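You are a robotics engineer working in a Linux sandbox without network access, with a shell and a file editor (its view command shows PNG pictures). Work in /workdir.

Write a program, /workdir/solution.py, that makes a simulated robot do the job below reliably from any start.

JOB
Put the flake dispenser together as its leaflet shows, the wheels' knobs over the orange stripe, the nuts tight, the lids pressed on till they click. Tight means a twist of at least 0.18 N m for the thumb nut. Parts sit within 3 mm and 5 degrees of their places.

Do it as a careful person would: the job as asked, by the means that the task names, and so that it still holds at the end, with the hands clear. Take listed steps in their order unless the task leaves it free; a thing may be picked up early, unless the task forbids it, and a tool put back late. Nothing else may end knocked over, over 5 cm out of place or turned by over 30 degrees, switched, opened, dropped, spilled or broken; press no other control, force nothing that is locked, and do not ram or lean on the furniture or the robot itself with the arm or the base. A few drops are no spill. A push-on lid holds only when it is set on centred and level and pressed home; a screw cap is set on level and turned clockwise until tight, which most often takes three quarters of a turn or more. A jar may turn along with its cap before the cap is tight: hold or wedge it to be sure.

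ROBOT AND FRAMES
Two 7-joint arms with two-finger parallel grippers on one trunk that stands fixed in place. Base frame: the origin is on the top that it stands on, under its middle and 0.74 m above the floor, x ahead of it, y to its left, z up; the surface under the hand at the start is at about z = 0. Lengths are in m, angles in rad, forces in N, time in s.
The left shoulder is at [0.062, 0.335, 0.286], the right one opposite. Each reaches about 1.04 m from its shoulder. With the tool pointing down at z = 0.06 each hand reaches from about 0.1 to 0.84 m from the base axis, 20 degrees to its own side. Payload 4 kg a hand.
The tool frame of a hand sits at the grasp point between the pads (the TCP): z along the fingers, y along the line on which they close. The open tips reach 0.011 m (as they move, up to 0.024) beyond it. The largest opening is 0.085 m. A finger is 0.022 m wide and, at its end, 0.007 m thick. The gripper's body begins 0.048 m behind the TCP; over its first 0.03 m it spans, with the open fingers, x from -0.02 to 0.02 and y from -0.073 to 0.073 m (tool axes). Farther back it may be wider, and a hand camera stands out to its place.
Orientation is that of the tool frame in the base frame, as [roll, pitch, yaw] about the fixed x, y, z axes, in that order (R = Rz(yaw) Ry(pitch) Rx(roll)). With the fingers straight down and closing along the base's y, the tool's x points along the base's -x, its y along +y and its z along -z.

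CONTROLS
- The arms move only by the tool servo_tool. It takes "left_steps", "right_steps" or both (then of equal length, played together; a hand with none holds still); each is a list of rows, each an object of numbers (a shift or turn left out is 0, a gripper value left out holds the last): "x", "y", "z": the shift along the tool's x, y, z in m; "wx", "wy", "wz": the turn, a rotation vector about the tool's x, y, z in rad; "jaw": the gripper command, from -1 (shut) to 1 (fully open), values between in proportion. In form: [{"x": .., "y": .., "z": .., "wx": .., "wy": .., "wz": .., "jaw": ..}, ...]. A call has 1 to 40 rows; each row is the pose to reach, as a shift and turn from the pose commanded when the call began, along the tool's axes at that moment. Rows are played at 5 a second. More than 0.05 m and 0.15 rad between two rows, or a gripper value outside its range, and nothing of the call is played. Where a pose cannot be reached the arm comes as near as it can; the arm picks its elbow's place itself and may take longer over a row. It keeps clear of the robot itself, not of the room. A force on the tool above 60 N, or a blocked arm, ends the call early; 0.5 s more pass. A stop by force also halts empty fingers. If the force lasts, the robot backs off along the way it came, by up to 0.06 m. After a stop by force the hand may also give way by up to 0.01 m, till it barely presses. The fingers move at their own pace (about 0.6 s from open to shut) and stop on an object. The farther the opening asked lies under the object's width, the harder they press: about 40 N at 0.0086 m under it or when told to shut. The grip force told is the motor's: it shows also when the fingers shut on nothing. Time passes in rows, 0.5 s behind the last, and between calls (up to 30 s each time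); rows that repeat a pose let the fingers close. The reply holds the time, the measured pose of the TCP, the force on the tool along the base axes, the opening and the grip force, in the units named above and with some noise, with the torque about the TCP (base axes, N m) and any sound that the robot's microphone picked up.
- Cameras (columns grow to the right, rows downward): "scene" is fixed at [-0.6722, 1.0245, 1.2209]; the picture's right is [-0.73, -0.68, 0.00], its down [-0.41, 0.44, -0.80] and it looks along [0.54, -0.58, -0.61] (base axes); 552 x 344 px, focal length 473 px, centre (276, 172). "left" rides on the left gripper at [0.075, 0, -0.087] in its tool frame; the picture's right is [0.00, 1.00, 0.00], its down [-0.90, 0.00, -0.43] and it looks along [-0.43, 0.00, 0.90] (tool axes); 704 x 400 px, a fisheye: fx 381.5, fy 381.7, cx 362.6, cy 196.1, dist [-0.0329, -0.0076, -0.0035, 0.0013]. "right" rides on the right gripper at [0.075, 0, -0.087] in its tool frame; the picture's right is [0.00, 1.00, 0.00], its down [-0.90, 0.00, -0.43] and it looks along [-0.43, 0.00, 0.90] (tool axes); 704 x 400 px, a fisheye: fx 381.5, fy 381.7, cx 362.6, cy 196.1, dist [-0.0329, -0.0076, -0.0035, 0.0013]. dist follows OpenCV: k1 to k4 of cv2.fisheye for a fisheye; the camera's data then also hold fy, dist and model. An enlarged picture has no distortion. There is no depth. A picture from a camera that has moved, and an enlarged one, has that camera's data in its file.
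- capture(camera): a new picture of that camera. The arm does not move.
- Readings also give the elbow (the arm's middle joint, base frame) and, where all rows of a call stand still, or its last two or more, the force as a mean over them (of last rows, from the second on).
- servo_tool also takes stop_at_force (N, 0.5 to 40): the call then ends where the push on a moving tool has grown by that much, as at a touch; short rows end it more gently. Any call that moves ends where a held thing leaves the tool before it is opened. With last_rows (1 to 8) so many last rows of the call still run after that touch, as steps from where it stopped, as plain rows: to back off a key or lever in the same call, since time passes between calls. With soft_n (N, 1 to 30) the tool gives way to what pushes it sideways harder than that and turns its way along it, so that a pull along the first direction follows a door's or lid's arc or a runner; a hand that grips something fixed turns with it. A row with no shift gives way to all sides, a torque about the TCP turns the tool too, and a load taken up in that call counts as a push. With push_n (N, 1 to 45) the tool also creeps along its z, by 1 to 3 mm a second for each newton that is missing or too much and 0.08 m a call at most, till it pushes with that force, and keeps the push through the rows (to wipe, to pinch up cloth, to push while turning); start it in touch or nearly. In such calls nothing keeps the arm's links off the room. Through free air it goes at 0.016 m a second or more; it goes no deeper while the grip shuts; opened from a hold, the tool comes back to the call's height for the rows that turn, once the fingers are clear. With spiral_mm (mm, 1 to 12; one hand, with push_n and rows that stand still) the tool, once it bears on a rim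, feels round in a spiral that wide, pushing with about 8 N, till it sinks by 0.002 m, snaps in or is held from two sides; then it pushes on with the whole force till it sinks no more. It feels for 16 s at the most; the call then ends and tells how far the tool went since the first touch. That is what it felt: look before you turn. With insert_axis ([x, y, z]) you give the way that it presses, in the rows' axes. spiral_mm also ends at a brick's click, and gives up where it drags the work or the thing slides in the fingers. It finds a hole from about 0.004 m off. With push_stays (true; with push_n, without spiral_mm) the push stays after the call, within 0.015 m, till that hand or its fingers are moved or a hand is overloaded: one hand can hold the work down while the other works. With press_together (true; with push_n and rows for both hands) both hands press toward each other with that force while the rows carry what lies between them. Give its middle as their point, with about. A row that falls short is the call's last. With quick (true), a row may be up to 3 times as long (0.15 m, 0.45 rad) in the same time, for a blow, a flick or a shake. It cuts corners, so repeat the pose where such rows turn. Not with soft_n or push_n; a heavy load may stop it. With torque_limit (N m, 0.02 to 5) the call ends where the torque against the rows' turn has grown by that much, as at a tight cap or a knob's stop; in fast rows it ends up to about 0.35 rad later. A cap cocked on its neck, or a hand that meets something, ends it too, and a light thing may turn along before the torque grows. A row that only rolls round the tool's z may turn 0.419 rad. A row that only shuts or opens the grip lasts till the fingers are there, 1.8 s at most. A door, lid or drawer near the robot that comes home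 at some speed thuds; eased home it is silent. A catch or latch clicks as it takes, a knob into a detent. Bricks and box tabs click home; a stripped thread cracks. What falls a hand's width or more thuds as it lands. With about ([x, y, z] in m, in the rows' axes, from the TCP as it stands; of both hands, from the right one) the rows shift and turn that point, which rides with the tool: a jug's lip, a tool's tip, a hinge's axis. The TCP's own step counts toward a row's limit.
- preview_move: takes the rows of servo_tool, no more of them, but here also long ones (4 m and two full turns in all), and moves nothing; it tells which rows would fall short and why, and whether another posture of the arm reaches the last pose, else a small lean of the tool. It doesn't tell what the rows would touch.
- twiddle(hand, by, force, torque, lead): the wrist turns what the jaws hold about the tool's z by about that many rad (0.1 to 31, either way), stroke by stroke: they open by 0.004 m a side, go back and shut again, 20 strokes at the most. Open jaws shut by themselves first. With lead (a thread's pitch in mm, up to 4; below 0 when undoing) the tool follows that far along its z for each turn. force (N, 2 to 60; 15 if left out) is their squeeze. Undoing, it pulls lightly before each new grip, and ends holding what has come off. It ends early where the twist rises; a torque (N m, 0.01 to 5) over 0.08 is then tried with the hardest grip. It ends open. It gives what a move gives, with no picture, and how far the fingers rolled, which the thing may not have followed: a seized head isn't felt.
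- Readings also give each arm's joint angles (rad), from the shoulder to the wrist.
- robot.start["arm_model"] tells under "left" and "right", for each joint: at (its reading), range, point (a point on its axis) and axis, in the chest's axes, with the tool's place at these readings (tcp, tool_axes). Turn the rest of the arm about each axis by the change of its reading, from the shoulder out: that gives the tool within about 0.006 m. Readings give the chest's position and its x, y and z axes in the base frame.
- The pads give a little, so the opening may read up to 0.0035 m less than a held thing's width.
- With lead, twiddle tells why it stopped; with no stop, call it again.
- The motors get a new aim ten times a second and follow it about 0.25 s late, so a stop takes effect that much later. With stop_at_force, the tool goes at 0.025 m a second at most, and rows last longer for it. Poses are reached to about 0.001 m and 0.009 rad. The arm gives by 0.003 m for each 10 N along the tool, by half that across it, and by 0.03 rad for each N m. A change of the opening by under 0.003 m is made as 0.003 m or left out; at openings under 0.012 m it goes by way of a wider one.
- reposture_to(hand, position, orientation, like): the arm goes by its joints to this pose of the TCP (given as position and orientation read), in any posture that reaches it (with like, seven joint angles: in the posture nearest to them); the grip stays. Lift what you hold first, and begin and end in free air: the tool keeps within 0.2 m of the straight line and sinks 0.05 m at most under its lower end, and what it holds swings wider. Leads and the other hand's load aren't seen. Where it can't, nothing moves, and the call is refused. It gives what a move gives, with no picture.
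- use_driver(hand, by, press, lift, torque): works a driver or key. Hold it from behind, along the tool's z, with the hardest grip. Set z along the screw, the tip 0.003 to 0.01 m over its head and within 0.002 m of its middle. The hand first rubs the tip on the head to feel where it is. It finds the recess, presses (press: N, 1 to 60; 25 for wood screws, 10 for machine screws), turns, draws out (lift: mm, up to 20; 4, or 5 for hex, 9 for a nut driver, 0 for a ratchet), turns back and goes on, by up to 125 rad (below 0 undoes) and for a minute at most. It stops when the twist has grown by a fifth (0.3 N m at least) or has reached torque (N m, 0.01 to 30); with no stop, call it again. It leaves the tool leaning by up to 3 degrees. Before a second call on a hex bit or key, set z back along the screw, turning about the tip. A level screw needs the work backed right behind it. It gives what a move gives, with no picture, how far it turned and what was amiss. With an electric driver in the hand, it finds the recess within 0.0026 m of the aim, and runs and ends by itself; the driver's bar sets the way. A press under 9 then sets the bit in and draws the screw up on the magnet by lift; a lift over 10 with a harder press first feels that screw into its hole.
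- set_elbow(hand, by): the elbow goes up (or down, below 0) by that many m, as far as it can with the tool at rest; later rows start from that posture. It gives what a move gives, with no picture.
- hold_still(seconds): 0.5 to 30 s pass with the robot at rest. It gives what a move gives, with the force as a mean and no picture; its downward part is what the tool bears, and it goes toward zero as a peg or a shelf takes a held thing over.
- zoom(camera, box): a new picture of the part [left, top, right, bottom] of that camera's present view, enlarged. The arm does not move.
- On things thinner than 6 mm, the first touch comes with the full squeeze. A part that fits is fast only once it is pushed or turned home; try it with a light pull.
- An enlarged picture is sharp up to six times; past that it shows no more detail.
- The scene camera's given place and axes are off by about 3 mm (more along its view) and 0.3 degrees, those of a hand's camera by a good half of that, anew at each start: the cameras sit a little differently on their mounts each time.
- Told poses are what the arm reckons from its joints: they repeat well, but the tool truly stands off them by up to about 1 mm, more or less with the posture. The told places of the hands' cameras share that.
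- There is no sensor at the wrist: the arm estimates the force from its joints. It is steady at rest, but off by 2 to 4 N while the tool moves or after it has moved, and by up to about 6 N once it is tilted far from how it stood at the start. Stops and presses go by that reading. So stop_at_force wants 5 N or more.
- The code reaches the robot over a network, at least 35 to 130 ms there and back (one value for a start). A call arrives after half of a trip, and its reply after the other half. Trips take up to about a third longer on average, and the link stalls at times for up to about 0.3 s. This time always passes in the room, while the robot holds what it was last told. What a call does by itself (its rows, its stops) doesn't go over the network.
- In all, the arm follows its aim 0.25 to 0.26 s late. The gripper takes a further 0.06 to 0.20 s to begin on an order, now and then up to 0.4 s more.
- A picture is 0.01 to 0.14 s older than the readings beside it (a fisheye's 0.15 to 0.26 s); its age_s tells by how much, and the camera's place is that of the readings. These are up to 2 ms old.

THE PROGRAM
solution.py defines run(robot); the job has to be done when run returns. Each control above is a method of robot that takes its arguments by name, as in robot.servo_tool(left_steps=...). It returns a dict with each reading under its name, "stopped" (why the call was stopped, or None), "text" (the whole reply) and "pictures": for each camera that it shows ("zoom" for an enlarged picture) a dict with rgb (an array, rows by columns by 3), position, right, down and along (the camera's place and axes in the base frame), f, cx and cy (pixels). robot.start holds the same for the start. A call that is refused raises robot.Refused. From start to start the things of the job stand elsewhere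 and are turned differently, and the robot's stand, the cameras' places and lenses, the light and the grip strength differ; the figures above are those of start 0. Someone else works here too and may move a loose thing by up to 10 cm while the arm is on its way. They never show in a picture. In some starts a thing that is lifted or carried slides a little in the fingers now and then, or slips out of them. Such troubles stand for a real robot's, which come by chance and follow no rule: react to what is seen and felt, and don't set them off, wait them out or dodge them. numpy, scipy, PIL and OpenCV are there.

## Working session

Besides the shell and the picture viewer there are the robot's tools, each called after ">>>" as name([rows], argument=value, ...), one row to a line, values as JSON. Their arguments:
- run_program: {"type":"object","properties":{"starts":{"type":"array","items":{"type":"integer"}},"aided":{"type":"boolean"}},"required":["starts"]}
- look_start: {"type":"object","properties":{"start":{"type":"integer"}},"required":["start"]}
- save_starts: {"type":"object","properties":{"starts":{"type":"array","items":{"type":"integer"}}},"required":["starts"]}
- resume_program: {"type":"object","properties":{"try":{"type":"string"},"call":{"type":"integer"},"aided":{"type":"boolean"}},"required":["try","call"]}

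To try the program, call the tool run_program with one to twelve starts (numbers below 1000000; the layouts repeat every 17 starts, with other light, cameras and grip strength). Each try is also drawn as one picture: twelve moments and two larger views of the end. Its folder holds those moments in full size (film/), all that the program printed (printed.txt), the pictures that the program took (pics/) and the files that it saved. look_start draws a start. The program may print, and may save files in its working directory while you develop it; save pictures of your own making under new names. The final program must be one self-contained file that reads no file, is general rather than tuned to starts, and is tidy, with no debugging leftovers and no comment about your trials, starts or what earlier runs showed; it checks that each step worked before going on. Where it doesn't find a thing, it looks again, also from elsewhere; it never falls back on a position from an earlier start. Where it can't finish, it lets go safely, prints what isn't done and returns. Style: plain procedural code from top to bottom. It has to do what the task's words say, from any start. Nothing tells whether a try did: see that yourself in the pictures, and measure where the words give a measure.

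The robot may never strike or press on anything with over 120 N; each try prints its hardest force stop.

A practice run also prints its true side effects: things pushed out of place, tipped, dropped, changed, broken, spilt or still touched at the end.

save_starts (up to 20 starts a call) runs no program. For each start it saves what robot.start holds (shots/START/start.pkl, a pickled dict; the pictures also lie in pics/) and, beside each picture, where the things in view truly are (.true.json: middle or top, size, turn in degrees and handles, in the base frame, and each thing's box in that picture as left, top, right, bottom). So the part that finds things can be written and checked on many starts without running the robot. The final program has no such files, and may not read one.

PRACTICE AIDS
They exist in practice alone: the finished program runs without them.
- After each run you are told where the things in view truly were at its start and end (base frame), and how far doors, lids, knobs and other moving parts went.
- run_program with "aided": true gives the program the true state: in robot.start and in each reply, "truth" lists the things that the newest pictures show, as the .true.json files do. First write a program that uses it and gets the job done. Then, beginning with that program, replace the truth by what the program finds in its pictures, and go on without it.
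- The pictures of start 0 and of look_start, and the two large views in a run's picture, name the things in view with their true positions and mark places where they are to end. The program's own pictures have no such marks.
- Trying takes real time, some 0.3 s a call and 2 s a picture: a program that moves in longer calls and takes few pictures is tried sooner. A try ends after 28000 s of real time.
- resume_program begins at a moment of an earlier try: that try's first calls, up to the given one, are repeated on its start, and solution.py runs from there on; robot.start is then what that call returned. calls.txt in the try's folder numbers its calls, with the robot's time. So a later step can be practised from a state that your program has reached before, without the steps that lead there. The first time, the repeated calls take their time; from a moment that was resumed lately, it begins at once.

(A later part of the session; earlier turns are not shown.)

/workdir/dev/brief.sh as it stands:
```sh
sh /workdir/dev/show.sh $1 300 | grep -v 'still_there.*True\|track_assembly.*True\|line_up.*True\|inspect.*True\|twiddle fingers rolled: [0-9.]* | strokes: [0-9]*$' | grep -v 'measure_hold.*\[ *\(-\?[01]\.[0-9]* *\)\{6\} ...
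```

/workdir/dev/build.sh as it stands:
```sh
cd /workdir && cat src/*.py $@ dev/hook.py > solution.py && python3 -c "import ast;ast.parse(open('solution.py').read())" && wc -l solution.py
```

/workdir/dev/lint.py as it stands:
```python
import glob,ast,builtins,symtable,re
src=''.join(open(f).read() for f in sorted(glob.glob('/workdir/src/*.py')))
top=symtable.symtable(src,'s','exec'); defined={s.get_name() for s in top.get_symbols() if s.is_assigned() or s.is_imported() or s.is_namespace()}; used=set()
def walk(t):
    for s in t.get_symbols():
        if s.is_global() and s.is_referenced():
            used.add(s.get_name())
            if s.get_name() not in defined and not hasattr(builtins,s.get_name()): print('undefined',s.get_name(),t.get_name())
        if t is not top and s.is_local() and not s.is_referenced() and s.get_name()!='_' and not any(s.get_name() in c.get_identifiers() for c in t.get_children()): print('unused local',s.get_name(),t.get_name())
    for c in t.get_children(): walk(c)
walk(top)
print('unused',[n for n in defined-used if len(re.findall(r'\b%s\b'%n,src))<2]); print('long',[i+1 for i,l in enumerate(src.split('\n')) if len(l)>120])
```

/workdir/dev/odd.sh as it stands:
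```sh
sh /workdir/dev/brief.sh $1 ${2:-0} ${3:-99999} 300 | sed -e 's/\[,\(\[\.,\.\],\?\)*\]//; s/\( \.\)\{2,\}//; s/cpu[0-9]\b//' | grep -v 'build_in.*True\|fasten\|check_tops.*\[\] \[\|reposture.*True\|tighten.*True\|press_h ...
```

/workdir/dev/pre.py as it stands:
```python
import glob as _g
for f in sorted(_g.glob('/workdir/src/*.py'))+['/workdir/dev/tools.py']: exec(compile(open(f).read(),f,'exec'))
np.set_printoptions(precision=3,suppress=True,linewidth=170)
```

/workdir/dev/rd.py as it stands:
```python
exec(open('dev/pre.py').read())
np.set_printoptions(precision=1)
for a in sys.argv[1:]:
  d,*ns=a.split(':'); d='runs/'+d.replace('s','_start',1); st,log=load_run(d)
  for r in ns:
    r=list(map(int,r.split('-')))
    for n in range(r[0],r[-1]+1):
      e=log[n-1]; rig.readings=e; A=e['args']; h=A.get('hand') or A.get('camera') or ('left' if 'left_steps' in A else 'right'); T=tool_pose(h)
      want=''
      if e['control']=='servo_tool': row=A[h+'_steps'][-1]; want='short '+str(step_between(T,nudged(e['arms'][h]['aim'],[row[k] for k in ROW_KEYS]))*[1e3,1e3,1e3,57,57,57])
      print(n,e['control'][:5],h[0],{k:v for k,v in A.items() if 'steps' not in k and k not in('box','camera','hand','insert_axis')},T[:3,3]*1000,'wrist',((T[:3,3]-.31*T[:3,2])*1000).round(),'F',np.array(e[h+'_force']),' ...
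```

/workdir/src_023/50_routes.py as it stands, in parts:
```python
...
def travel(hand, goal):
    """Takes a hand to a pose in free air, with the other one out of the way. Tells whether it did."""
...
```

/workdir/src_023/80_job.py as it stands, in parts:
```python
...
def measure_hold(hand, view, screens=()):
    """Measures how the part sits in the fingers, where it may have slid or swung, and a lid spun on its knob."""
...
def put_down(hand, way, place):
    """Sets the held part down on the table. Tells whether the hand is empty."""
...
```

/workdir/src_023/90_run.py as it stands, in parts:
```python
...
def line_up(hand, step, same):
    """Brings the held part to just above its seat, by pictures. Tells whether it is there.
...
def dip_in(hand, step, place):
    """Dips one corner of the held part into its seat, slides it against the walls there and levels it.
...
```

```bash
cd /workdir && sh dev/build.sh; python3 dev/lint.py | grep -v 'unused local'; rm -rf src_025; cp -r src src_025
```

```text
2126 solution.py
unused ['run']
long []
```

>>> run_program(starts=[250,251,252,253,254,255,256,257])

```text
start 250: the program ran to its end; ended at 2432 s after 839 calls; force stops 0; side effects: none; picture: runs/025_start250/film.png
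truly, at the start (base frame, m): dispenser base middle [0.213, 0.049, 0.053], turned -6.0 degrees; crumb catcher middle [0.288, 0.381, 0.014], turned -88.0 degrees; bridge plate middle [0.378, 0.384, 0.022], turned -88.0 degrees; pillar middle [0.187, 0.231, 0.031], turned 3.0 degrees; chute middle [0.187, -0.082, 0.022], turned -163.0 degrees; paddle wheel middle [0.199, -0.213, 0.022], turned -83.0 degrees; hopper middle [0.372, -0.171, 0.054], turned -83.0 degrees; pillar middle [0.21, 0.386, 0.039], turned 172.0 degrees; chute middle [0.306, -0.361, 0.041], turned -83.0 degrees; paddle wheel middle [0.222, -0.401, 0.022], turned 100.0 degrees; hopper middle [0.395, -0.349, 0.054], turned -83.0 degrees; thumb nut middle [0.265, 0.505, 0.012], turned -107.0 degrees; hopper lid middle [0.295, -0.271, 0.021], turned -83.0 degrees; thumb nut middle [0.235, 0.322, 0.012], turned 7.0 degrees; hopper lid middle [0.384, -0.26, 0.021], turned -83.0 degrees; dispenser leaflet middle [0.548, 0.065, 0.129], turned -88.0 degrees
truly, at the end (base frame, m): dispenser base middle [0.213, 0.05, 0.053], turned -8.0 degrees; crumb catcher middle [0.214, 0.049, 0.018], turned 172.0 degrees; bridge plate middle [0.214, 0.049, 0.088], turned 172.0 degrees; pillar middle [0.106, 0.064, 0.049], turned 81.0 degrees; chute middle [0.259, 0.043, 0.109], turned -7.0 degrees; paddle wheel middle [0.258, 0.035, 0.114], turned -7.0 degrees; hopper middle [0.259, 0.042, 0.182], turned -7.0 degrees; pillar middle [0.32, 0.035, 0.049], turned -162.0 degrees; chute middle [0.17, 0.055, 0.109], turned -8.0 degrees; paddle wheel middle [0.169, 0.047, 0.114], turned -8.0 degrees; hopper middle [0.17, 0.055, 0.182], turned -8.0 degrees; thumb nut middle [0.106, 0.064, 0.1], turned -89.0 degrees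; hopper lid middle [0.259, 0.042, 0.236], turned -97.0 degrees; thumb nut middle [0.32, 0.035, 0.1], turned -43.0 degrees; hopper lid middle [0.17, 0.055, 0.236], turned -8.0 degrees; pillar board middle [0.293, 0.381, 0.007], turned -88.0 degrees

start 251: the program ran to its end; ended at 1735 s after 623 calls; force stops 0; side effects: none; picture: runs/025_start251/film.png
truly, at the start (base frame, m): dispenser base middle [0.38, -0.004, 0.057], turned -91.0 degrees; crumb catcher middle [0.302, 0.325, 0.018], turned -84.0 degrees; bridge plate middle [0.392, 0.335, 0.026], turned -84.0 degrees; pillar middle [0.207, 0.41, 0.043], turned -84.0 degrees; chute middle [0.251, -0.169, 0.026], turned 23.0 degrees; paddle wheel middle [0.284, -0.293, 0.025], turned -79.0 degrees; hopper middle [0.453, -0.238, 0.058], turned -79.0 degrees; pillar middle [0.251, 0.193, 0.043], turned -40.0 degrees; chute middle [0.4, -0.432, 0.045], turned -79.0 degrees; paddle wheel middle [0.324, -0.374, 0.025], turned -173.0 degrees; hopper middle [0.489, -0.415, 0.058], turned -79.0 degrees; thumb nut middle [0.31, 0.164, 0.008], turned -168.0 degrees; hopper lid middle [0.383, -0.344, 0.025], turned -79.0 degrees; thumb nut middle [0.245, 0.316, 0.016], turned -75.0 degrees; hopper lid middle [0.471, -0.327, 0.025], turned -79.0 degrees; hopper board middle [0.383, -0.344, 0.014], turned -79.0 degrees
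truly, at the end (base frame, m): dispenser base middle [0.377, -0.001, 0.057], turned -91.0 degrees; crumb catcher middle [0.377, 0.0, 0.022], turned -92.0 degrees; bridge plate middle [0.377, -0.002, 0.092], turned -92.0 degrees; pillar middle [0.374, -0.109, 0.053], turned -55.0 degrees; chute middle [0.375, -0.046, 0.113], turned 88.0 degrees; paddle wheel middle [0.372, 0.043, 0.118], turned -91.0 degrees; hopper middle [0.379, 0.043, 0.186], turned -2.0 degrees; pillar middle [0.38, 0.107, 0.053], turned -52.0 degrees; chute middle [0.378, 0.043, 0.113], turned -92.0 degrees; paddle wheel middle [0.368, -0.046, 0.118], turned -91.0 degrees; hopper middle [0.375, -0.047, 0.186], turned -92.0 degrees; thumb nut middle [0.374, -0.109, 0.104], turned 121.0 degrees; hopper lid middle [0.375, -0.047, 0.24], turned -92.0 degrees; thumb nut middle [0.379, 0.107, 0.104], turned -113.0 degrees; hopper lid middle [0.379, 0.043, 0.24], turned -2.0 degrees; pillar board middle [0.307, 0.325, 0.011], turned -84.0 degrees

start 252: the program ran to its end; ended at 1943 s after 698 calls; force stops 0; side effects: none; picture: runs/025_start252/film.png
truly, at the start (base frame, m): dispenser base middle [0.278, -0.034, 0.054], turned -119.0 degrees; crumb catcher middle [0.302, 0.298, 0.015], turned -83.0 degrees; bridge plate middle [0.392, 0.309, 0.023], turned -83.0 degrees; pillar middle [0.207, 0.382, 0.04], turned -83.0 degrees; chute middle [0.371, -0.24, 0.042], turned -83.0 degrees; paddle wheel middle [0.287, -0.27, 0.023], turned -83.0 degrees; hopper middle [0.46, -0.229, 0.055], turned -83.0 degrees; pillar middle [0.448, 0.305, 0.032], turned -132.0 degrees; chute middle [0.392, -0.418, 0.042], turned -83.0 degrees; paddle wheel middle [0.321, -0.345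, 0.023], turned -172.0 degrees; hopper middle [0.485, -0.529, 0.027], turned 97.0 degrees; thumb nut middle [0.232, 0.431, 0.007], turned 172.0 degrees; hopper lid middle [0.381, -0.329, 0.022], turned -83.0 degrees; thumb nut middle [0.253, 0.187, 0.013], turned 16.0 degrees; hopper lid middle [0.471, -0.318, 0.022], turned -83.0 degrees; dispenser leaflet middle [0.608, 0.006, 0.13], turned -84.0 degrees
truly, at the end (base frame, m): dispenser base middle [0.278, -0.035, 0.054], turned -120.0 degrees; crumb catcher middle [0.278, -0.035, 0.019], turned -120.0 degrees; bridge plate middle [0.279, -0.035, 0.089], turned -120.0 degrees; pillar middle [0.224, -0.128, 0.05], turned -84.0 degrees; chute middle [0.257, -0.074, 0.11], turned -120.0 degrees; paddle wheel middle [0.295, 0.008, 0.115], turned -120.0 degrees; hopper middle [0.302, 0.005, 0.183], turned -30.0 degrees; pillar middle [0.331, 0.059, 0.05], turned -176.0 degrees; chute middle [0.302, 0.005, 0.11], turned 60.0 degrees; paddle wheel middle [0.25, -0.07, 0.115], turned -120.0 degrees; hopper middle [0.257, -0.073, 0.183], turned 150.0 degrees; thumb nut middle [0.225, -0.129, 0.101], turned -144.0 degrees; hopper lid middle [0.257, -0.073, 0.238], turned -30.0 degrees; thumb nut middle [0.332, 0.059, 0.101], turned 29.0 degrees; hopper lid middle [0.302, 0.005, 0.238], turned -30.0 degrees; pillar board middle [0.307, 0.298, 0.008], turned -83.0 degrees

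start 253: the program ran to its end; ended at 2616 s after 914 calls; force stops 0; side effects: none; picture: runs/025_start253/film.png
truly, at the start (base frame, m): dispenser base middle [0.362, 0.001, 0.056], turned 6.0 degrees; crumb catcher middle [0.38, 0.291, 0.017], turned -92.0 degrees; bridge plate middle [0.47, 0.288, 0.025], turned -92.0 degrees; pillar middle [0.256, 0.468, 0.009], turned -171.0 degrees; chute middle [0.302, -0.212, 0.042], turned 89.0 degrees; paddle wheel middle [0.279, -0.267, 0.024], turned -92.0 degrees; hopper middle [0.457, -0.253, 0.057], turned -92.0 degrees; pillar middle [0.307, 0.15, 0.034], turned 126.0 degrees; chute middle [0.361, -0.43, 0.044], turned -92.0 degrees; paddle wheel middle [0.275, -0.407, 0.024], turned -92.0 degrees; hopper middle [0.543, -0.521, 0.028], turned -134.0 degrees; thumb nut middle [0.302, 0.347, 0.015], turned -161.0 degrees; hopper lid middle [0.295, -0.334, 0.021], turned -93.0 degrees; thumb nut middle [0.318, 0.214, 0.015], turned 156.0 degrees; hopper lid middle [0.454, -0.343, 0.024], turned -92.0 degrees; dispenser leaflet middle [0.647, -0.029, 0.131], turned -93.0 degrees
truly, at the end (base frame, m): dispenser base middle [0.363, 0.001, 0.056], turned 6.0 degrees; crumb catcher middle [0.364, 0.0, 0.021], turned 6.0 degrees; bridge plate middle [0.362, 0.001, 0.091], turned 6.0 degrees; pillar middle [0.256, -0.01, 0.052], turned 164.0 degrees; chute middle [0.318, -0.004, 0.112], turned 6.0 degrees; paddle wheel middle [0.408, -0.002, 0.117], turned 6.0 degrees; hopper middle [0.408, 0.006, 0.185], turned 6.0 degrees; pillar middle [0.47, 0.012, 0.052], turned 135.0 degrees; chute middle [0.408, 0.006, 0.112], turned 6.0 degrees; paddle wheel middle [0.319, -0.012, 0.117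], turned 6.0 degrees; hopper middle [0.318, -0.004, 0.185], turned -84.0 degrees; thumb nut middle [0.255, -0.01, 0.103], turned 175.0 degrees; hopper lid middle [0.318, -0.004, 0.239], turned -85.0 degrees; thumb nut middle [0.47, 0.012, 0.103], turned 110.0 degrees; hopper lid middle [0.408, 0.006, 0.239], turned 6.0 degrees; hopper board middle [0.364, -0.34, 0.013], turned -92.0 degrees

start 254: the program ran to its end; ended at 1962 s after 689 calls; force stops 0; side effects: none; picture: runs/025_start254/film.png
truly, at the start (base frame, m): dispenser base middle [0.338, 0.096, 0.049], turned 172.0 degrees; crumb catcher middle [0.397, 0.314, 0.01], turned -97.0 degrees; bridge plate middle [0.487, 0.303, 0.018], turned -97.0 degrees; pillar middle [0.306, 0.203, 0.035], turned 141.0 degrees; chute middle [0.357, -0.229, 0.037], turned -96.0 degrees; paddle wheel middle [0.269, -0.24, 0.017], turned -96.0 degrees; hopper middle [0.447, -0.238, 0.05], turned -96.0 degrees; pillar middle [0.302, 0.248, 0.035], turned 86.0 degrees; chute middle [0.309, -0.532, 0.018], turned -15.0 degrees; paddle wheel middle [0.254, -0.379, 0.017], turned -96.0 degrees; hopper middle [0.428, -0.417, 0.05], turned -96.0 degrees; thumb nut middle [0.33, 0.34, 0.008], turned -147.0 degrees; hopper lid middle [0.348, -0.319, 0.017], turned -96.0 degrees; thumb nut middle [0.402, 0.437, 0.008], turned -124.0 degrees; hopper lid middle [0.437, -0.328, 0.017], turned -96.0 degrees; dispenser leaflet middle [0.62, -0.074, 0.124], turned -94.0 degrees
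truly, at the end (base frame, m): dispenser base middle [0.339, 0.101, 0.049], turned 170.0 degrees; crumb catcher middle [0.34, 0.1, 0.014], turned 170.0 degrees; bridge plate middle [0.34, 0.101, 0.084], turned 170.0 degrees; pillar middle [0.233, 0.12, 0.045], turned 130.0 degrees; chute middle [0.296, 0.109, 0.105], turned -11.0 degrees; paddle wheel middle [0.297, 0.115, 0.11], turned 169.0 degrees; hopper middle [0.384, 0.093, 0.178], turned -10.0 degrees; pillar middle [0.445, 0.082, 0.045], turned 63.0 degrees; chute middle [0.384, 0.092, 0.105], turned 170.0 degrees; paddle wheel middle [0.386, 0.1, 0.11], turned 170.0 degrees; hopper middle [0.296, 0.109, 0.178], turned -10.0 degrees; thumb nut middle [0.446, 0.082, 0.096], turned 171.0 degrees; hopper lid middle [0.384, 0.093, 0.232], turned -10.0 degrees; thumb nut middle [0.233, 0.12, 0.096], turned 147.0 degrees; hopper lid middle [0.296, 0.109, 0.232], turned -10.0 degrees; hopper board middle [0.348, -0.319, 0.006], turned -96.0 degrees

start 255: the program ran to its end; ended at 1952 s after 686 calls; force stops 0; side effects: none; picture: runs/025_start255/film.png
truly, at the start (base frame, m): dispenser base middle [0.305, 0.023, 0.05], turned -4.0 degrees; crumb catcher middle [0.363, 0.303, 0.011], turned -93.0 degrees; bridge plate middle [0.453, 0.298, 0.019], turned -93.0 degrees; pillar middle [0.367, 0.476, 0.003], turned 6.0 degrees; chute middle [0.349, -0.25, 0.038], turned -89.0 degrees; paddle wheel middle [0.263, -0.271, 0.018], turned -89.0 degrees; hopper middle [0.439, -0.248, 0.051], turned -89.0 degrees; pillar middle [0.438, 0.127, 0.003], turned -177.0 degrees; chute middle [0.273, -0.468, 0.036], turned 180.0 degrees; paddle wheel middle [0.265, -0.411, 0.018], turned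 -89.0 degrees; hopper middle [0.443, -0.428, 0.051], turned -89.0 degrees; thumb nut middle [0.28, 0.34, 0.009], turned -93.0 degrees; hopper lid middle [0.351, -0.34, 0.018], turned -89.0 degrees; thumb nut middle [0.303, 0.286, 0.009], turned -98.0 degrees; hopper lid middle [0.441, -0.338, 0.018], turned -89.0 degrees; dispenser leaflet middle [0.603, 0.016, 0.125], turned -94.0 degrees
truly, at the end (base frame, m): dispenser base middle [0.305, 0.023, 0.05], turned -4.0 degrees; crumb catcher middle [0.306, 0.022, 0.015], turned -4.0 degrees; bridge plate middle [0.305, 0.022, 0.085], turned -4.0 degrees; pillar middle [0.198, 0.031, 0.046], turned -56.0 degrees; chute middle [0.35, 0.019, 0.106], turned -4.0 degrees; paddle wheel middle [0.259, 0.018, 0.111], turned -3.0 degrees; hopper middle [0.26, 0.026, 0.179], turned -3.0 degrees; pillar middle [0.413, 0.015, 0.046], turned 49.0 degrees; chute middle [0.26, 0.025, 0.106], turned 177.0 degrees; paddle wheel middle [0.35, 0.01, 0.111], turned -4.0 degrees; hopper middle [0.35, 0.019, 0.179], turned -4.0 degrees; thumb nut middle [0.413, 0.015, 0.097], turned -130.0 degrees; hopper lid middle [0.35, 0.019, 0.233], turned -4.0 degrees; thumb nut middle [0.198, 0.031, 0.097], turned -115.0 degrees; hopper lid middle [0.26, 0.026, 0.233], turned -3.0 degrees; hopper board middle [0.351, -0.34, 0.007], turned -89.0 degrees

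start 256: the program ran to its end; ended at 1876 s after 656 calls; force stops 0; side effects: none; picture: runs/025_start256/film.png
truly, at the start (base frame, m): dispenser base middle [0.299, -0.096, 0.051], turned 77.0 degrees; crumb catcher middle [0.365, 0.251, 0.012], turned -96.0 degrees; bridge plate middle [0.455, 0.241, 0.02], turned -96.0 degrees; pillar middle [0.312, 0.379, 0.037], turned -16.0 degrees; chute middle [0.331, -0.327, 0.039], turned -98.0 degrees; paddle wheel middle [0.242, -0.334, 0.02], turned -98.0 degrees; hopper middle [0.42, -0.34, 0.052], turned -98.0 degrees; pillar middle [0.275, 0.133, 0.037], turned -155.0 degrees; chute middle [0.305, -0.505, 0.039], turned -98.0 degrees; paddle wheel middle [0.222, -0.473, 0.02], turned -98.0 degrees; hopper middle [0.394, -0.518, 0.052], turned -98.0 degrees; thumb nut middle [0.393, 0.357, 0.01], turned 74.0 degrees; hopper lid middle [0.318, -0.416, 0.019], turned -98.0 degrees; thumb nut middle [0.297, 0.264, 0.01], turned -46.0 degrees; hopper lid middle [0.407, -0.429, 0.019], turned -98.0 degrees; dispenser leaflet middle [0.605, -0.055, 0.127], turned -92.0 degrees
truly, at the end (base frame, m): dispenser base middle [0.295, -0.093, 0.051], turned 75.0 degrees; crumb catcher middle [0.295, -0.093, 0.016], turned -105.0 degrees; bridge plate middle [0.295, -0.093, 0.086], turned -104.0 degrees; pillar middle [0.268, -0.198, 0.047], turned -99.0 degrees; chute middle [0.284, -0.137, 0.107], turned -104.0 degrees; paddle wheel middle [0.29, -0.138, 0.112], turned 76.0 degrees; hopper middle [0.307, -0.05, 0.18], turned -15.0 degrees; pillar middle [0.322, 0.011, 0.047], turned -158.0 degrees; chute middle [0.307, -0.049, 0.107], turned -105.0 degrees; paddle wheel middle [0.312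, -0.051, 0.112], turned 75.0 degrees; hopper middle [0.285, -0.136, 0.18], turned -14.0 degrees; thumb nut middle [0.322, 0.011, 0.098], turned -6.0 degrees; hopper lid middle [0.285, -0.136, 0.234], turned -14.0 degrees; thumb nut middle [0.267, -0.197, 0.098], turned -97.0 degrees; hopper lid middle [0.307, -0.05, 0.234], turned -15.0 degrees; hopper board middle [0.318, -0.416, 0.008], turned -98.0 degrees

start 257: the program ran to its end; ended at 1843 s after 644 calls; force stops 0; side effects: none; picture: runs/025_start257/film.png
truly, at the start (base frame, m): dispenser base middle [0.335, 0.007, 0.05], turned -13.0 degrees; crumb catcher middle [0.339, 0.219, 0.011], turned 103.0 degrees; bridge plate middle [0.437, 0.334, 0.019], turned -80.0 degrees; pillar middle [0.339, 0.425, 0.036], turned -7.0 degrees; chute middle [0.277, -0.167, 0.036], turned 64.0 degrees; paddle wheel middle [0.283, -0.277, 0.019], turned -10.0 degrees; hopper middle [0.455, -0.213, 0.051], turned -96.0 degrees; pillar middle [0.282, 0.21, 0.036], turned -80.0 degrees; chute middle [0.348, -0.383, 0.038], turned -96.0 degrees; paddle wheel middle [0.263, -0.355, 0.019], turned -96.0 degrees; hopper middle [0.438, -0.392, 0.051], turned -96.0 degrees; thumb nut middle [0.286, 0.331, 0.009], turned 103.0 degrees; hopper lid middle [0.357, -0.294, 0.018], turned -96.0 degrees; thumb nut middle [0.29, 0.429, 0.009], turned -60.0 degrees; hopper lid middle [0.446, -0.303, 0.018], turned -96.0 degrees; dispenser leaflet middle [0.622, 0.019, 0.126], turned -90.0 degrees
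truly, at the end (base frame, m): dispenser base middle [0.335, 0.007, 0.05], turned -13.0 degrees; crumb catcher middle [0.335, 0.007, 0.015], turned 167.0 degrees; bridge plate middle [0.335, 0.007, 0.085], turned -13.0 degrees; pillar middle [0.229, 0.031, 0.046], turned -104.0 degrees; chute middle [0.292, 0.017, 0.106], turned -12.0 degrees; paddle wheel middle [0.29, 0.011, 0.111], turned -12.0 degrees; hopper middle [0.379, -0.003, 0.179], turned -12.0 degrees; pillar middle [0.44, -0.017, 0.046], turned -99.0 degrees; chute middle [0.379, -0.004, 0.106], turned -13.0 degrees; paddle wheel middle [0.377, -0.012, 0.111], turned -13.0 degrees; hopper middle [0.292, 0.017, 0.179], turned -12.0 degrees; thumb nut middle [0.229, 0.031, 0.097], turned 116.0 degrees; hopper lid middle [0.379, -0.003, 0.233], turned -12.0 degrees; thumb nut middle [0.44, -0.017, 0.097], turned -6.0 degrees; hopper lid middle [0.292, 0.016, 0.233], turned -12.0 degrees; pillar board middle [0.354, 0.319, 0.004], turned -80.0 degrees
```

```bash
cd /workdir; cat > dev/odds.sh <<'E'
r=$1; shift
for s in "$@"; do echo "== $s"; sh dev/odd.sh ${r}_start$s 60 3000 130 | grep -v 'pick.*True\|twiddle\|dip_in.*True\|SANK\|measure_hold.*/0.[6-9]\|holding\|put_down.*True\|lower \|fell short\|^real\|line_up.*False\|travel.*False' | head -40; done
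E
sh dev/odds.sh 025 250 251 252 253 254 255 256 257
```

```text
== 250
 236 597 route right 
 237 605 # heard: thud | stopped in row 15 (right hand): the held thing left the tool
 250 646 search [] cpu13
 250 646 find_near [50 102 162] cpu13
 268 702 search [] cpu16
 268 702 find_near [106 61 109] cpu17
 268 702 look_at_seat right nut-108 sc 0.10/0.20 cpu18
 380 1142 search [nut@[589 336 9]] cpu22
 380 1142 find_anywhere cpu26
 399 1221 # stopped in row 21 (left hand): the held thing left the tool
 407 1235 search [nut@[329 217 5]] cpu14
 407 1235 find_near [416 78 158] cpu14
 413 1261 look_at_seat left nut+108 sc 0.09/0.21 
 617 1925 sink right wheel-45 -> True [0.5 -0.1 1.6 2.5 -0.2 -0.1] 
== 251
 202 476 sink left plate+0 -> True [-2.5 1.9 -0.7 0.7 -0.3 0.1] 
 293 843 sink right nut+108 -> True [-0.7 0. -2. 0.5 -0.7 -0. ] 
== 252
 478 1474 look_at_seat left wheel+45 -> wheel@[252 -70 114] [-0.2 0.8 -1.8 1.9 3.4 1.6] sc 0.72/0.78 
== 253
 483 1512 sink left wheel-45 -> True [-0. -0.2 2.3 2.9 0.2 -0.2] 
 540 1660 route right cpu24
 544 1706 # the right forearm leant on something, up to 6 N
 546 1708 # the right forearm leant on something, up to 81 N | the arm was blocked
 547 1709 put_down right . -> False cpu28
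 556 1735 set_aside right 
 567 1769 route left cpu10
 567 1769 route left cpu10
 567 1769 pick hopper@[259 -139 29] plan(left c16 t60/30 w59/79) -> False w 79.2 cpu21
 588 1846 # heard: thud
 635 1941 sink right lid+45 -> False [0.4 0.3 -4.9 -0.2 0.1 -0.2] 
 650 1959 sink right lid+45 -> False [0.2 -0.1 -4.3 -0.1 -0.1 -0.1] 
 665 1979 sink right lid+45 -> False [-0.5 -0. -4.3 -0.2 0.5 0.1] 
 673 1998 set_aside right 
 685 2028 check_tops -> [hopper@[407 5 185]] [0.68, 0.4] 
 685 2028 look_at_seat right lid+45 sc 0.25/0.31 
 738 2146 search [hopper@[293 109 30]] cpu52
 738 2146 find_anywhere cpu54
 766 2257 route right cpu10
 766 2257 route right 
== 254
 180 430 # the held thing left the tool
 188 444 search [plate@[488 302 18]] cpu17
 188 444 find_near [487 304 112] cpu17
 195 477 look_at_seat left plate+0 sc 0.33/0.33 
 398 1280 route right 
== 255
 391 1286 sink right chute-45 -> True [0.4 0.1 2. -0.1 0.2 0.2] 
 463 1450 sink left wheel-45 -> True [-0.7 0.8 2.6 3.6 -0.1 0.4] 
 507 1569 sink left wheel+45 -> False [-0.4 0.7 5. 6.5 -0.2 -0.3] 
 517 1584 sink left wheel+45 -> True [-0.2 -1.1 1.9 3.5 -0.1 -0.3] 
== 256
 553 1664 sink right hopper-45 -> True [0.8 0.3 2.1 0.1 0.1 -0.2] 
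== 257
 193 458 sink left plate+0 -> False [-2.7 -0. 7.8 -0.4 -0. 0.1] 
```

```bash
cd /workdir && awk '$1+0>=525 && $1+0<=600' runs/025_start253/printed.txt | grep -v 'track_assembly\|still_there' | cut -c1-150; python3 dev/rd.py 025s253:540-548 | cut -c1-250
```

```text
 525 1613 look_at_seat right hopper+45 -> hopper@[408   5 186] [-0.5 -0.6  0.7 -0.3  0.1  0. ] sc 0.81/0.81 
 525 1613 fasten hopper@[408   5 186] hopper+45 -> None  
 532 1640 inspect hopper@[ 544 -522   30] right -> True [-0.1  0.1 -0.5 -0.  -0.   0.1] tilt 90 cpu3
 540 1660 pick hopper@[ 544 -522   29] plan(right c16 t15/75 w59/79) -> True w 58.8 
 540 1660   route right . -> None  cpu24
 544 1706      # servo_tool the right forearm leant on something, up to 6 N
 545 1706  measure_hold right . -> None [-0.1  0.1 -0.5 -0.2 -0.4 -0.1] sc 0.70/0.70 
 546 1708     # servo_tool the right forearm leant on something, up to 81 N | stopped in row 1 (right hand): the arm was blocked; the commanded pose i
 547 1709 put_down right . . -> False  cpu28
 548 1713      # set_elbow right hand out of reach, approached as far as the arm can: row 1
 552 1728   measure_hold right . -> None [ 0.5 -0.2 -0.3  0.  -0.1  0. ] sc 0.65/0.67 
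 554 1732       # servo_tool stopped in row 1 (right hand): TOUCH
 554 1732   lower right . -> None [-0.   0.5  1.2 -0.2  0.2 -0.3] 
 556 1735   holding right -> False  
 556 1735  put_down right . . -> True  cpu3
 556 1735 set_aside right -> None  cpu5
 564 1755 inspect hopper@[ 260 -140   30] right -> True [-0.9  0.4 -0.5  0.2 -0.2 -0.1] tilt 90 cpu5
 567 1769   route left . -> None  cpu10
 567 1769   route left . -> None  cpu10
 567 1769  travel left . -> False  cpu21
 567 1769 pick hopper@[ 259 -139   29] plan(left c16 t60/30 w59/79) -> False w 79.2 cpu21
 575 1809 inspect hopper@[ 259 -139   29] right -> True [ 0.  -0.1 -0.1 -0.  -0.   0.1] tilt 90 cpu4
 583 1832 pick hopper@[ 259 -139   29] plan(right c16 t45/45 w59/79) -> True w 59.2 
 588 1846      # servo_tool heard: thud
 589 1846  measure_hold right . -> None [0.4 0.2 0.2 0.1 0.3 0.1] sc 0.72/0.72 
 591 1849  measure_hold right . -> None [-0.  -0.6  0.2  0.3 -0.1  0. ] sc 0.72/0.72 
 592 1853 line_up right hopper-45 . -> True [-0.2 -0.  -0.2  0.1  0.  -0.2] cpu6
 593 1855      # servo_tool stopped in row 1 (right hand): TOUCH
 593 1855  lower right . -> None [ 0.2  0.6  1.4 -0.1  0.1  0.2] 
 594 1855  measure_hold right . [[.,.],[.,.],[.,.],[.,.],[.,.],[.,.],[.,.],[.,.],[.,.],[.,.],[.,.]] -> None [-0.1  0.2 -0.1 -0.2  0.1 -0. ] sc 0.75/0.
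 594 1855 sink right hopper-45 . -> True [ 0.1  0.3  1.4 -0.2 -0.   0. ] 
 600 1869      # set_elbow right hand out of reach, approached as far as the arm can: row 1
540 servo r {} [ 564.7 -541.7  120. ] wrist [ 622. -597.  420.] F [-1.5 -3.3 -3.9] w58.8 short [ 0.9  0.5 -0.1  0.1 -0.  -0. ] [ 0.4  0.9 -0.1  1.1  0.2  1.4  0.2]
541 servo r {} [ 336.6 -586.2  226.9] wrist [ 350. -612.  536.] F [ 0.7 -0.5 -1.3] w58.8 short [-0.6  0.4 -0.4 -0.1  0.1 -0. ] [ 0.7  0.3 -0.1  1.8  0.1  1.2 -0.5]
542 servo r {} [ 210.6 -540.2  285.7] wrist [ 211. -540.  596.] F [-0.7 -3.2  0. ] w58.8 short [-0.6 -0.3 -0.1  0.1  0.1  0. ] [ 0.8 -0.1 -0.1  2.  -0.   1.2 -0.9]
543 servo r {} [ 329.4 -111.8  270.2] wrist [ 564. -206.  449.] F [-0.9 -2.7 -1.4] w58.8 short [ 0.2 -0.4 -0.5  0.  -0.1  0.2] [ 0.1  0.7  0.6  1.5  0.3  1.7 -1.8]
544 servo r {} [184.7 161.  115.7] wrist [484. 162. 196.] F [-1.1 -2.  -2.4] w58.8 short [-0.5 -1.  -0.3 -0.2 -0.   0.1] [-0.6  1.4  0.8  0.9  0.3  1.7 -2.1]
545 zoom r {} [184.7 161.  115.7] wrist [484. 162. 196.] F [-1.1 -2.  -2.4] w58.8  [-0.6  1.4  0.8  0.9  0.3  1.7 -2.1]
546 servo r {'stop_at_force': 10} [190.1 164.2 105. ] wrist [488. 162. 190.] F [-2.  -3.3 -2. ] w58.8 short [-12.3  -4.5   8.7   0.7   1.4   0.9] [-0.6  1.5  0.8  0.9  0.3  1.7 -2.2]
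547 servo r {} [185.8 160.8 116.2] wrist [485. 159. 199.] F [-0.5 -2.6 -0.9] w58.8 short [-0.7 -0.8  0.8  0.3  0.5  0.2] [-0.6  1.4  0.8  0.9  0.3  1.7 -2.1]
548 set_e r {'by': 0.15} [185.7 160.8 115.8] wrist [485. 159. 198.] F [-0.2 -2.4 -2.6] w58.8  [-0.6  1.4  0.8  0.9  0.3  1.7 -2.1]
```

```bash
cd /workdir && cat src/50_routes.py
```

```text
# ---------------------------------------------------------------- moving without touching anything

AMPLE = 40 * MM
MOST_MISHAPS = 3
world = Record(things=[], table=0.0, empty_spots=[])


@dataclass(eq=False)
class Thing:
    """Something on the table. Once it is built in, seat is its place in the frame of the dispenser's base."""
    kind: str
    pose: np.ndarray
    seat: np.ndarray = None


def things_of(kind):
    return [thing for thing in world.things if thing.kind == kind]


def skin_of(thing):
    return carry(thing.pose, SHAPES[thing.kind].skin)


def robot_stand():
    """The arms' columns and the foot of the mast between them."""
    solids = [block(BLACK, 200, 110, 0, 125, x=-20), drum(BLACK, 60, 0, 300, x=-10)]
    for x, y, z in (arm.shoulder / MM for arm in rig.arms.values()):
        solids += [drum(WHITE, 98, 0, z + 50, x, y), block(BLACK, 98, 98, -10, 0, x, y)]
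    return Record(solids=np.array(solids))


def room():
    """The table, the walls and the shelf overhead. The wall behind the leaflet and its shelf are vast drums here."""
    table, wall, behind = world.table / MM, np.array([650, 0]), X[:2]
    for leaflet in things_of("leaflet"):
        behind = -unit(leaflet.pose[:2, 2])
        wall = leaflet.pose[:2, 3] / MM + 105 * behind
    return [block(GREY, 4000, 4000, table - 500, table), drum(GREY, 2e6, 0, 2000, *wall + 1e6 * behind),
            drum(GREY, 2e6, table + 690, 2000, *wall + (1e6 - 290) * behind),
            *[block(GREY, 4000, 1000, 0, 2000, y=1260 * side) for side in SIDES]]


def obstacles(hand, *spared):
    """What a hand must keep off: the room, the robot and the things."""
    idle = rig.arms[other(hand)]
    clouds = [skin_of(thing) for thing in world.things if thing not in spared]
    points = np.vstack([carry(idle.parking, gripper(OPEN).skin), *clouds])
    return Record(solids=np.vstack([room(), robot_stand().solids, drum(WHITE, 210, 0, 500, *idle.shoulder[:2] / MM)]),
                  points=points[points[:, 2] > world.table + 2 * MM])


def space_round(shape, pose, scene, ample=AMPLE):
    """How far a body stays from the obstacles, up to what is ample."""
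    local = carry(inverse(pose), scene.points)
    for axis in range(3):
        line = shape.skin[:, axis]
        local = local[(local[:, axis] > line.min() - ample) & (local[:, axis] < line.max() + ample)]
    return min(clearance(shape.solids, local).min(initial=ample),
               distances(scene.solids, carry(pose, shape.skin)).min())


def space_for(hand, pose, scene):
    """How far a hand at this pose, and what it holds, stay from the obstacles."""
    arm = rig.arms[hand]
    space = space_round(gripper(opening(hand)), pose, scene)
    return min(space, space_round(SHAPES[arm.held], pose @ arm.hold, scene)) if arm.held else space


def sweep(hand, start, goal):
    """Closely spaced poses after start up to goal, along which the joints turn evenly."""
    first, last = posture(hand, start), posture(hand, goal)
    count = int(max(gap(start, goal)[0] / 0.03, np.linalg.norm(last - first) / 0.12)) + 1
    shares = np.arange(1, count) / count
    poses = [forward(hand, first + share * (last - first)) for share in shares]
    for pose, share in zip(poses, shares):
        pose[2, 3] = start[2, 3] + share * (goal[2, 3] - start[2, 3])
    return poses + [goal]


def arch_over(hand, poses, scene):
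    """Lifts a row of poses over the obstacles. Gives the least space along it and the path."""
    heights = []
    for pose in poses:
        tried = []
        for lift in np.arange(0, 0.3, 0.015):
            tried.append(space_for(hand, raised(pose, lift), scene) if reachable(hand, raised(pose, lift)) else -1)
            if tried[-1] > 0.7 * AMPLE:
                break
        heights.append(pose[2, 3] + 0.015 * np.argmax(np.round(tried, 3)))
    heights = np.minimum(np.maximum.accumulate(heights), np.maximum.accumulate(heights[::-1])[::-1])
    path = [raised(pose, height - pose[2, 3]) for pose, height in zip(poses, heights)]
    path = [raised(pose, max(pose[2, 3], neighbour[2, 3]) - pose[2, 3])
            for pair in zip(path, path[1:]) for pose, neighbour in (pair, pair[::-1])]
    path = [pose for pose, before in zip(path, [poses[0]] + path) if max(gap(before, pose)) > 1e-4]
    space = min([space_for(hand, pose, scene) if reachable(hand, pose) else -1 for pose in path], default=AMPLE)
    return space, path + poses[-1:]


def route(hand, goal):
    """A path to the goal, direct or round a corner, that touches nothing; None if there is none."""
    start, scene = rig.arms[hand].aim, obstacles(hand)
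    enough = min(10 * MM, 0.8 * space_for(hand, start, scene), 0.8 * space_for(hand, goal, scene))
    corners = [shift(0.13 * np.cos(angle), 0.13 * np.sin(angle)) @ end
               for end in (goal, start) for angle in np.arange(8) * 45 * DEG]
    corners.sort(key=lambda corner: gap(start, corner)[0] + gap(corner, goal)[0])
    for corner in [start, *corners] if space_for(hand, goal, scene) > 0 else []:
        if corner is start or reachable(hand, corner):
            space, path = arch_over(hand, [start, *sweep(hand, start, corner), *sweep(hand, corner, goal)], scene)
            if space >= max(enough, 0):
                return path
    return None


def withdraw(hand):
    """Draws a hand straight back toward its shoulder, above everything."""
    arm = rig.arms[hand]
    high = raised(arm.aim, arm.parking[2, 3] - arm.aim[2, 3])
    outward = (high[:3, 3] - arm.shoulder) * [1, 1, 0]
    move(hand, high, shift(*0.26 * unit(outward) - outward) @ high)


def sort_out(hand):
    """Parks a withdrawn arm by its joints. A wrist that has flipped over is straightened first."""
    arm = rig.arms[hand]
    if not reposture(hand, arm.parking):
        move(hand, *sweep(hand, arm.aim, forward(hand, [-0.45 * arm.side, -0.1, 0, 2.2, 0, 0.3, 0])))
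        reposture(hand, arm.parking)


def park(hand):
    """Takes a hand out of the way, with its elbow up."""
    arm = rig.arms[hand]
    if gap(arm.aim, arm.parking)[0] > 0.01:
        path = route(hand, arm.parking)
        if not path or move(hand, *path):
            withdraw(hand)
    if gap(arm.aim, arm.parking)[0] > 0.01 or astray(hand) > 0.4:
        sort_out(hand)


def travel(hand, goal):
    """Takes a hand to a pose in free air, with the other one out of the way. Tells whether it did."""
    arm, stopped, hitches = rig.arms[hand], None, ("fell short", "no way")
    park(other(hand))
    for _ in range(2):
        if astray(hand) > 0.7:
            call("set_elbow", hand=hand, by=0.15)
        if astray(hand) > 1.1 or stopped == "no way":
            park(hand)
        path = route(hand, goal)
        stopped = move(hand, *path) if path else "no way"
        if stopped not in hitches:
            break
    if stopped and not arm.slipped:
        arm.mishaps += [goal] * (1 if stopped in hitches else MOST_MISHAPS)
    return not stopped


def bad_luck(hand, poses):
    """How often this hand has failed near one pose or near each of many."""
    return sum((np.linalg.norm(poses[..., :3, 3] - failed[:3, 3], axis=-1) < 0.1)
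               & (np.linalg.norm(poses[..., :3, :3] - failed[:3, :3], axis=(-2, -1)) < 0.7)
               for failed in rig.arms[hand].mishaps)
```

```bash
cd /workdir && python3 dev/rd.py 025s253:583-589 | cut -c1-200; cat src/40_motion.py; python3 dev/pic.py 3 560 025s253:545:585:587:589
```

```text
583 servo r {} [ 291.7 -140.2  118.1] wrist [ 510. -141.  338.] F [-3.3 -3.  -1. ] w59.2 short [ 0.4 -0.1  0.6  0.  -0.2  0.1] [-0.5  0.8 -0.2  1.7  0.4  1.5  0.1]
584 servo r {} [ 320.7 -195.   189.9] wrist [275. -40. 455.] F [-1.9 -2.1 -2.1] w59.2 short [ 0.7  0.5 -0.1 -0.4 -0.  -0.2] [-1.3  0.4 -0.5  2.  -0.3  1.1  1.1]
585 servo r {} [321.  -74.6 250.8] wrist [103. -99. 470.] F [-0.5 -2.2 -1. ] w59.2 short [ 1.4 -0.   0.1 -0.1  0.2  0.1] [-1.8  0.1 -0.4  2.4 -1.1  0.8  2.1]
586 servo r {} [321.4 -74.1 251.4] wrist [104. -98. 471.] F [ 0.3 -2.4 -1. ] w59.2 short [ 0.7  0.4  0.2 -0.1  0.3  0.1] [-1.8  0.1 -0.4  2.4 -1.1  0.8  2.1]
587 zoom r {} [321.4 -74.1 251.4] wrist [104. -98. 471.] F [ 0.3 -2.4 -1. ] w59.2  [-1.8  0.1 -0.4  2.4 -1.1  0.8  2.1]
588 servo r {} [313.7  -4.5 250.5] wrist [ 95. -27. 469.] F [-3.2 -2.3 -1.2] w59.2 short [ 1.5  0.5 -0.2  0.2  0.1  0. ] [-1.8  0.2 -0.4  2.2 -1.   0.8  2. ]
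589 zoom r {} [313.7  -4.5 250.5] wrist [ 95. -27. 469.] F [-3.2 -2.3 -1.2] w59.2  [-1.8  0.2 -0.4  2.2 -1.   0.8  2. ]
# ---------------------------------------------------------------- arms and cameras

HANDS = ("left", "right")
DOWN = np.diag([-1.0, 1, -1, 1])
OPEN = 85 * MM
ROW_KEYS = ("x", "y", "z", "wx", "wy", "wz")
rig = Record()


def other(hand):
    return HANDS[hand == "left"]


def call(control, **arguments):
    """Runs one control of the robot and keeps its readings. A refusal counts as a stop."""
    try:
        reply = getattr(rig.robot, control)(**arguments)
    except rig.robot.Refused:
        return {"stopped": "refused"}
    rig.readings.update(reply)
    rig.clicked |= any(sound in str(reply.get("heard")) for sound in ("snap", "click"))
    return reply


def joints(hand):
    """The joint angles, counted for either arm as for the left one."""
    return rig.arms[hand].senses * rig.readings[hand + "_joint angles"]


def skew(hand, angles=None):
    """How a hand truly stands off its told pose, now or at these angles, as its joints' zeros are slightly off."""
    angles = joints(hand) if angles is None else angles
    return forward(hand, angles + rig.arms[hand].zeros) @ inverse(forward(hand, angles))


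def tool_pose(hand):
    pose = shift(*rig.readings[hand + "_position"])
    pose[:3, :3] = Rotation.from_euler("xyz", rig.readings[hand + "_orientation"]).as_matrix()
    return skew(hand) @ pose


def opening(hand):
    return rig.readings[hand + "_grip_width"]


def set_up_rig(robot):
    rig.robot, rig.readings, rig.arms, rig.clicked = robot, dict(robot.start), {}, False
    for hand, side in zip(HANDS, (1, -1)):
        told, lens = robot.start["arm_model"][hand], robot.start["pictures"][hand]
        chain = np.array([*told["point"][1::2], told["tcp"]])
        shoulder = np.r_[told["point"][0][:2], chain[0, 2]] + robot.start["chest position"]
        arm = rig.arms[hand] = Record(
            side=side, shoulder=shoulder, links=np.linalg.norm(np.diff(chain, axis=0), axis=1),
            limits=np.array(told["range"]), senses=np.resize([-np.sign(told["axis"][0][2]), 1], 7),
            parking=shift(*shoulder + [0.15, 0.21 * side, 0]) @ turn(Z * np.pi) @ DOWN,
            lens=lens, zeros=np.zeros(7), correction=np.eye(4),
            held=None, hold=None, width=None, slipped=False, mishaps=[])
        arm.aim = tool_pose(hand)
        arm.mount = inverse(arm.aim) @ camera_pose(lens)


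def forward(hand, angles):
    """The tool's pose at these joint angles, leaving out the small offsets between the links."""
    arm = rig.arms[hand]
    pose = shift(*arm.shoulder) @ turn(-Z * angles[0])
    for bend, length, roll in zip(angles[1::2], arm.links, angles[2::2]):
        pose = pose @ turn(Y * bend) @ shift(z=length) @ turn(Z * roll)
    return pose @ turn(Z * np.pi)


def posture(hand, poses):
    """The joint angles, with the elbow up, that come nearest to one pose or to each of many."""
    upper, lower, last = rig.arms[hand].links
    x, y, z = np.moveaxis(poses[..., :3, 3] - last * poses[..., :3, 2] - rig.arms[hand].shoulder, -1, 0)
    heading = np.arctan2(y, x)
    elbow = np.arccos(np.clip((x * x + y * y + z * z - upper ** 2 - lower ** 2) / (2 * upper * lower), -1, 1))
    shoulder = np.arctan2(np.hypot(x, y), z) - np.arctan2(lower * np.sin(elbow), upper + lower * np.cos(elbow))
    slope = shoulder + elbow
    along = np.stack([np.cos(heading) * np.sin(slope), np.sin(heading) * np.sin(slope), np.cos(slope)], -1)
    across = np.stack([-np.sin(heading), np.cos(heading), 0 * heading], -1)
    wrist = np.stack([np.cross(across, along), across, along], -2) @ poses[..., :3, :3]
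    return np.stack([-heading, shoulder, 0 * elbow, elbow, np.arctan2(wrist[..., 1, 2], wrist[..., 0, 2]),
                     np.arccos(np.clip(wrist[..., 2, 2], -1, 1)), np.arctan2(-wrist[..., 2, 1], wrist[..., 2, 0])], -1)


def slack(hand, angles):
    """How far the joints are from the ends of their ranges, and the wrist from flipping over; 1 will just do."""
    low, high = rig.arms[hand].limits.T
    spare = np.minimum((angles - low) / [0.9, 0.2, 0.3, 0.25, 0.3, 0.08, 0.3],
                       (high - angles) / [0.9, 0.2, 0.3, 0.04, 0.3, 0.08, 0.3]).min(-1)
    return np.minimum(spare, (np.cos(angles[..., 4]) * np.sin(angles[..., 5]) - 0.1) / 0.12)


def reachable(hand, pose):
    return slack(hand, posture(hand, pose)) > 0.5


def astray(hand):
    """By how many rad an arm has left the elbow-up posture, on which all plans count."""
    return np.abs(joints(hand) - posture(hand, tool_pose(hand))).max()


def note_arrival(hand, goal):
    """Keeps track of the commanded pose: a small miss is the joints' play, a large one means that it has shifted."""
    miss = step_between(goal, tool_pose(hand)).reshape(2, 3)
    size = (miss ** 2).sum(1, keepdims=True)
    rig.arms[hand].aim = nudged(goal, (miss * size / (size + np.square([[1.1 * MM], [0.008]]))).ravel())


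def move(hand, *goals, width=None, stride=40 * MM, rest=0, **options):
    """Goes through the goals in straight lines. Gives why the arm was stopped, or None."""
    arm = rig.arms[hand]
    path = [arm.aim]
    for goal in goals:
        start, step = path[-1], step_between(path[-1], goal)
        count = int(max(np.linalg.norm(step[:3]) / stride, np.linalg.norm(step[3:]) / 0.14)) + 1
        path += [nudged(start, step * (index + 1) / count) for index in range(count)]
    path = path[1:] + path[-1:] * rest
    jaw = {} if width is None else {"jaw": float(np.clip(2 * width / OPEN - 1, -1, 1))}
    for first in range(0, len(path), 22):
        start, poses, skew_before = arm.aim, path[first:first + 22], skew(hand)
        rows = [dict(zip(ROW_KEYS, step_between(start, pose).tolist()), **jaw) for pose in poses]
        stopped = call("servo_tool", **{hand + "_steps": rows}, **options)["stopped"]
        distance, angle = gap(poses[-1], tool_pose(hand))
        if stopped or "push_n" in options:
            arm.aim = tool_pose(hand)
            arm.slipped |= "left the tool" in (stopped or "")
            return stopped
        arm.aim = skew(hand) @ inverse(skew_before) @ poses[-1]
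        if gap(start, arm.aim)[0] > 3 * MM:
            note_arrival(hand, arm.aim)
        if distance > 8 * MM or angle > 0.05:
            arm.aim = tool_pose(hand)
            return "fell short"
    return None


def back_off(hand, goal):
    """Leaves a touch. After a push the commanded pose lies deeper than the tool, so one move may not do."""
    if move(hand, goal, stride=15 * MM):
        move(hand, goal, stride=15 * MM)


def reposture(hand, pose):
    """Goes to a pose by the joints, into the elbow-up posture. Tells whether it did."""
    stopped = call("reposture_to", hand=hand, position=pose[:3, 3].tolist(),
                   orientation=Rotation.from_matrix(pose[:3, :3]).as_euler("xyz").tolist(),
                   like=(rig.arms[hand].senses * posture(hand, pose)).tolist())["stopped"]
    rig.arms[hand].aim = tool_pose(hand) if stopped else skew(hand) @ pose
    return not stopped


def place_camera(view):
    view.camera = skew(view.hand, view.angles) @ view.told @ rig.arms[view.hand].correction


def photograph(hand, points=None):
    """An enlarged view, from a hand's camera, of some points or of the middle of its picture."""
    arm = rig.arms[hand]
    height, width = arm.lens["rgb"].shape[:2]
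    centre, half = np.array([arm.lens["cx"], arm.lens["cy"]]), height / 2
    if points is not None:
        local = carry(inverse(tool_pose(hand) @ arm.mount), points)
        angles = np.arctan2(np.linalg.norm(local[:, :2], axis=1, keepdims=True), local[:, 2:])
        pixels = np.clip(centre + arm.lens["f"] * angles * unit(local[:, :2]), 0, [width, height])
        centre = (pixels.min(0) + pixels.max(0)) / 2
        half = np.clip(np.ptp(pixels, axis=0).max() / 2 + 15, 55, half)
    centre = np.clip(centre, half, [width - half, height - half])
    box = np.round(np.r_[centre - half, centre + half]).astype(int).tolist()
    picture = call("zoom", camera=hand, box=box)["pictures"]["zoom"]
    screens = [(gripper(opening(each)), tool_pose(each)) for each in HANDS]
    screens += [(SHAPES[rig.arms[each].held], tool_pose(each) @ rig.arms[each].hold)
                for each in HANDS if rig.arms[each].held]
    view = make_view(picture, screens + [(robot_stand(), np.eye(4))])
    view.hand, view.angles = hand, joints(hand)
    place_camera(view)
    return view


def viewpoint(hand, eye, yaw, lean):
    """The tool pose that puts a hand's camera at eye."""
    facing = turn(Z * yaw) @ DOWN @ turn(Y * lean)
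    return shift(*eye) @ facing @ shift(*-rig.arms[hand].mount[:3, 3])
```

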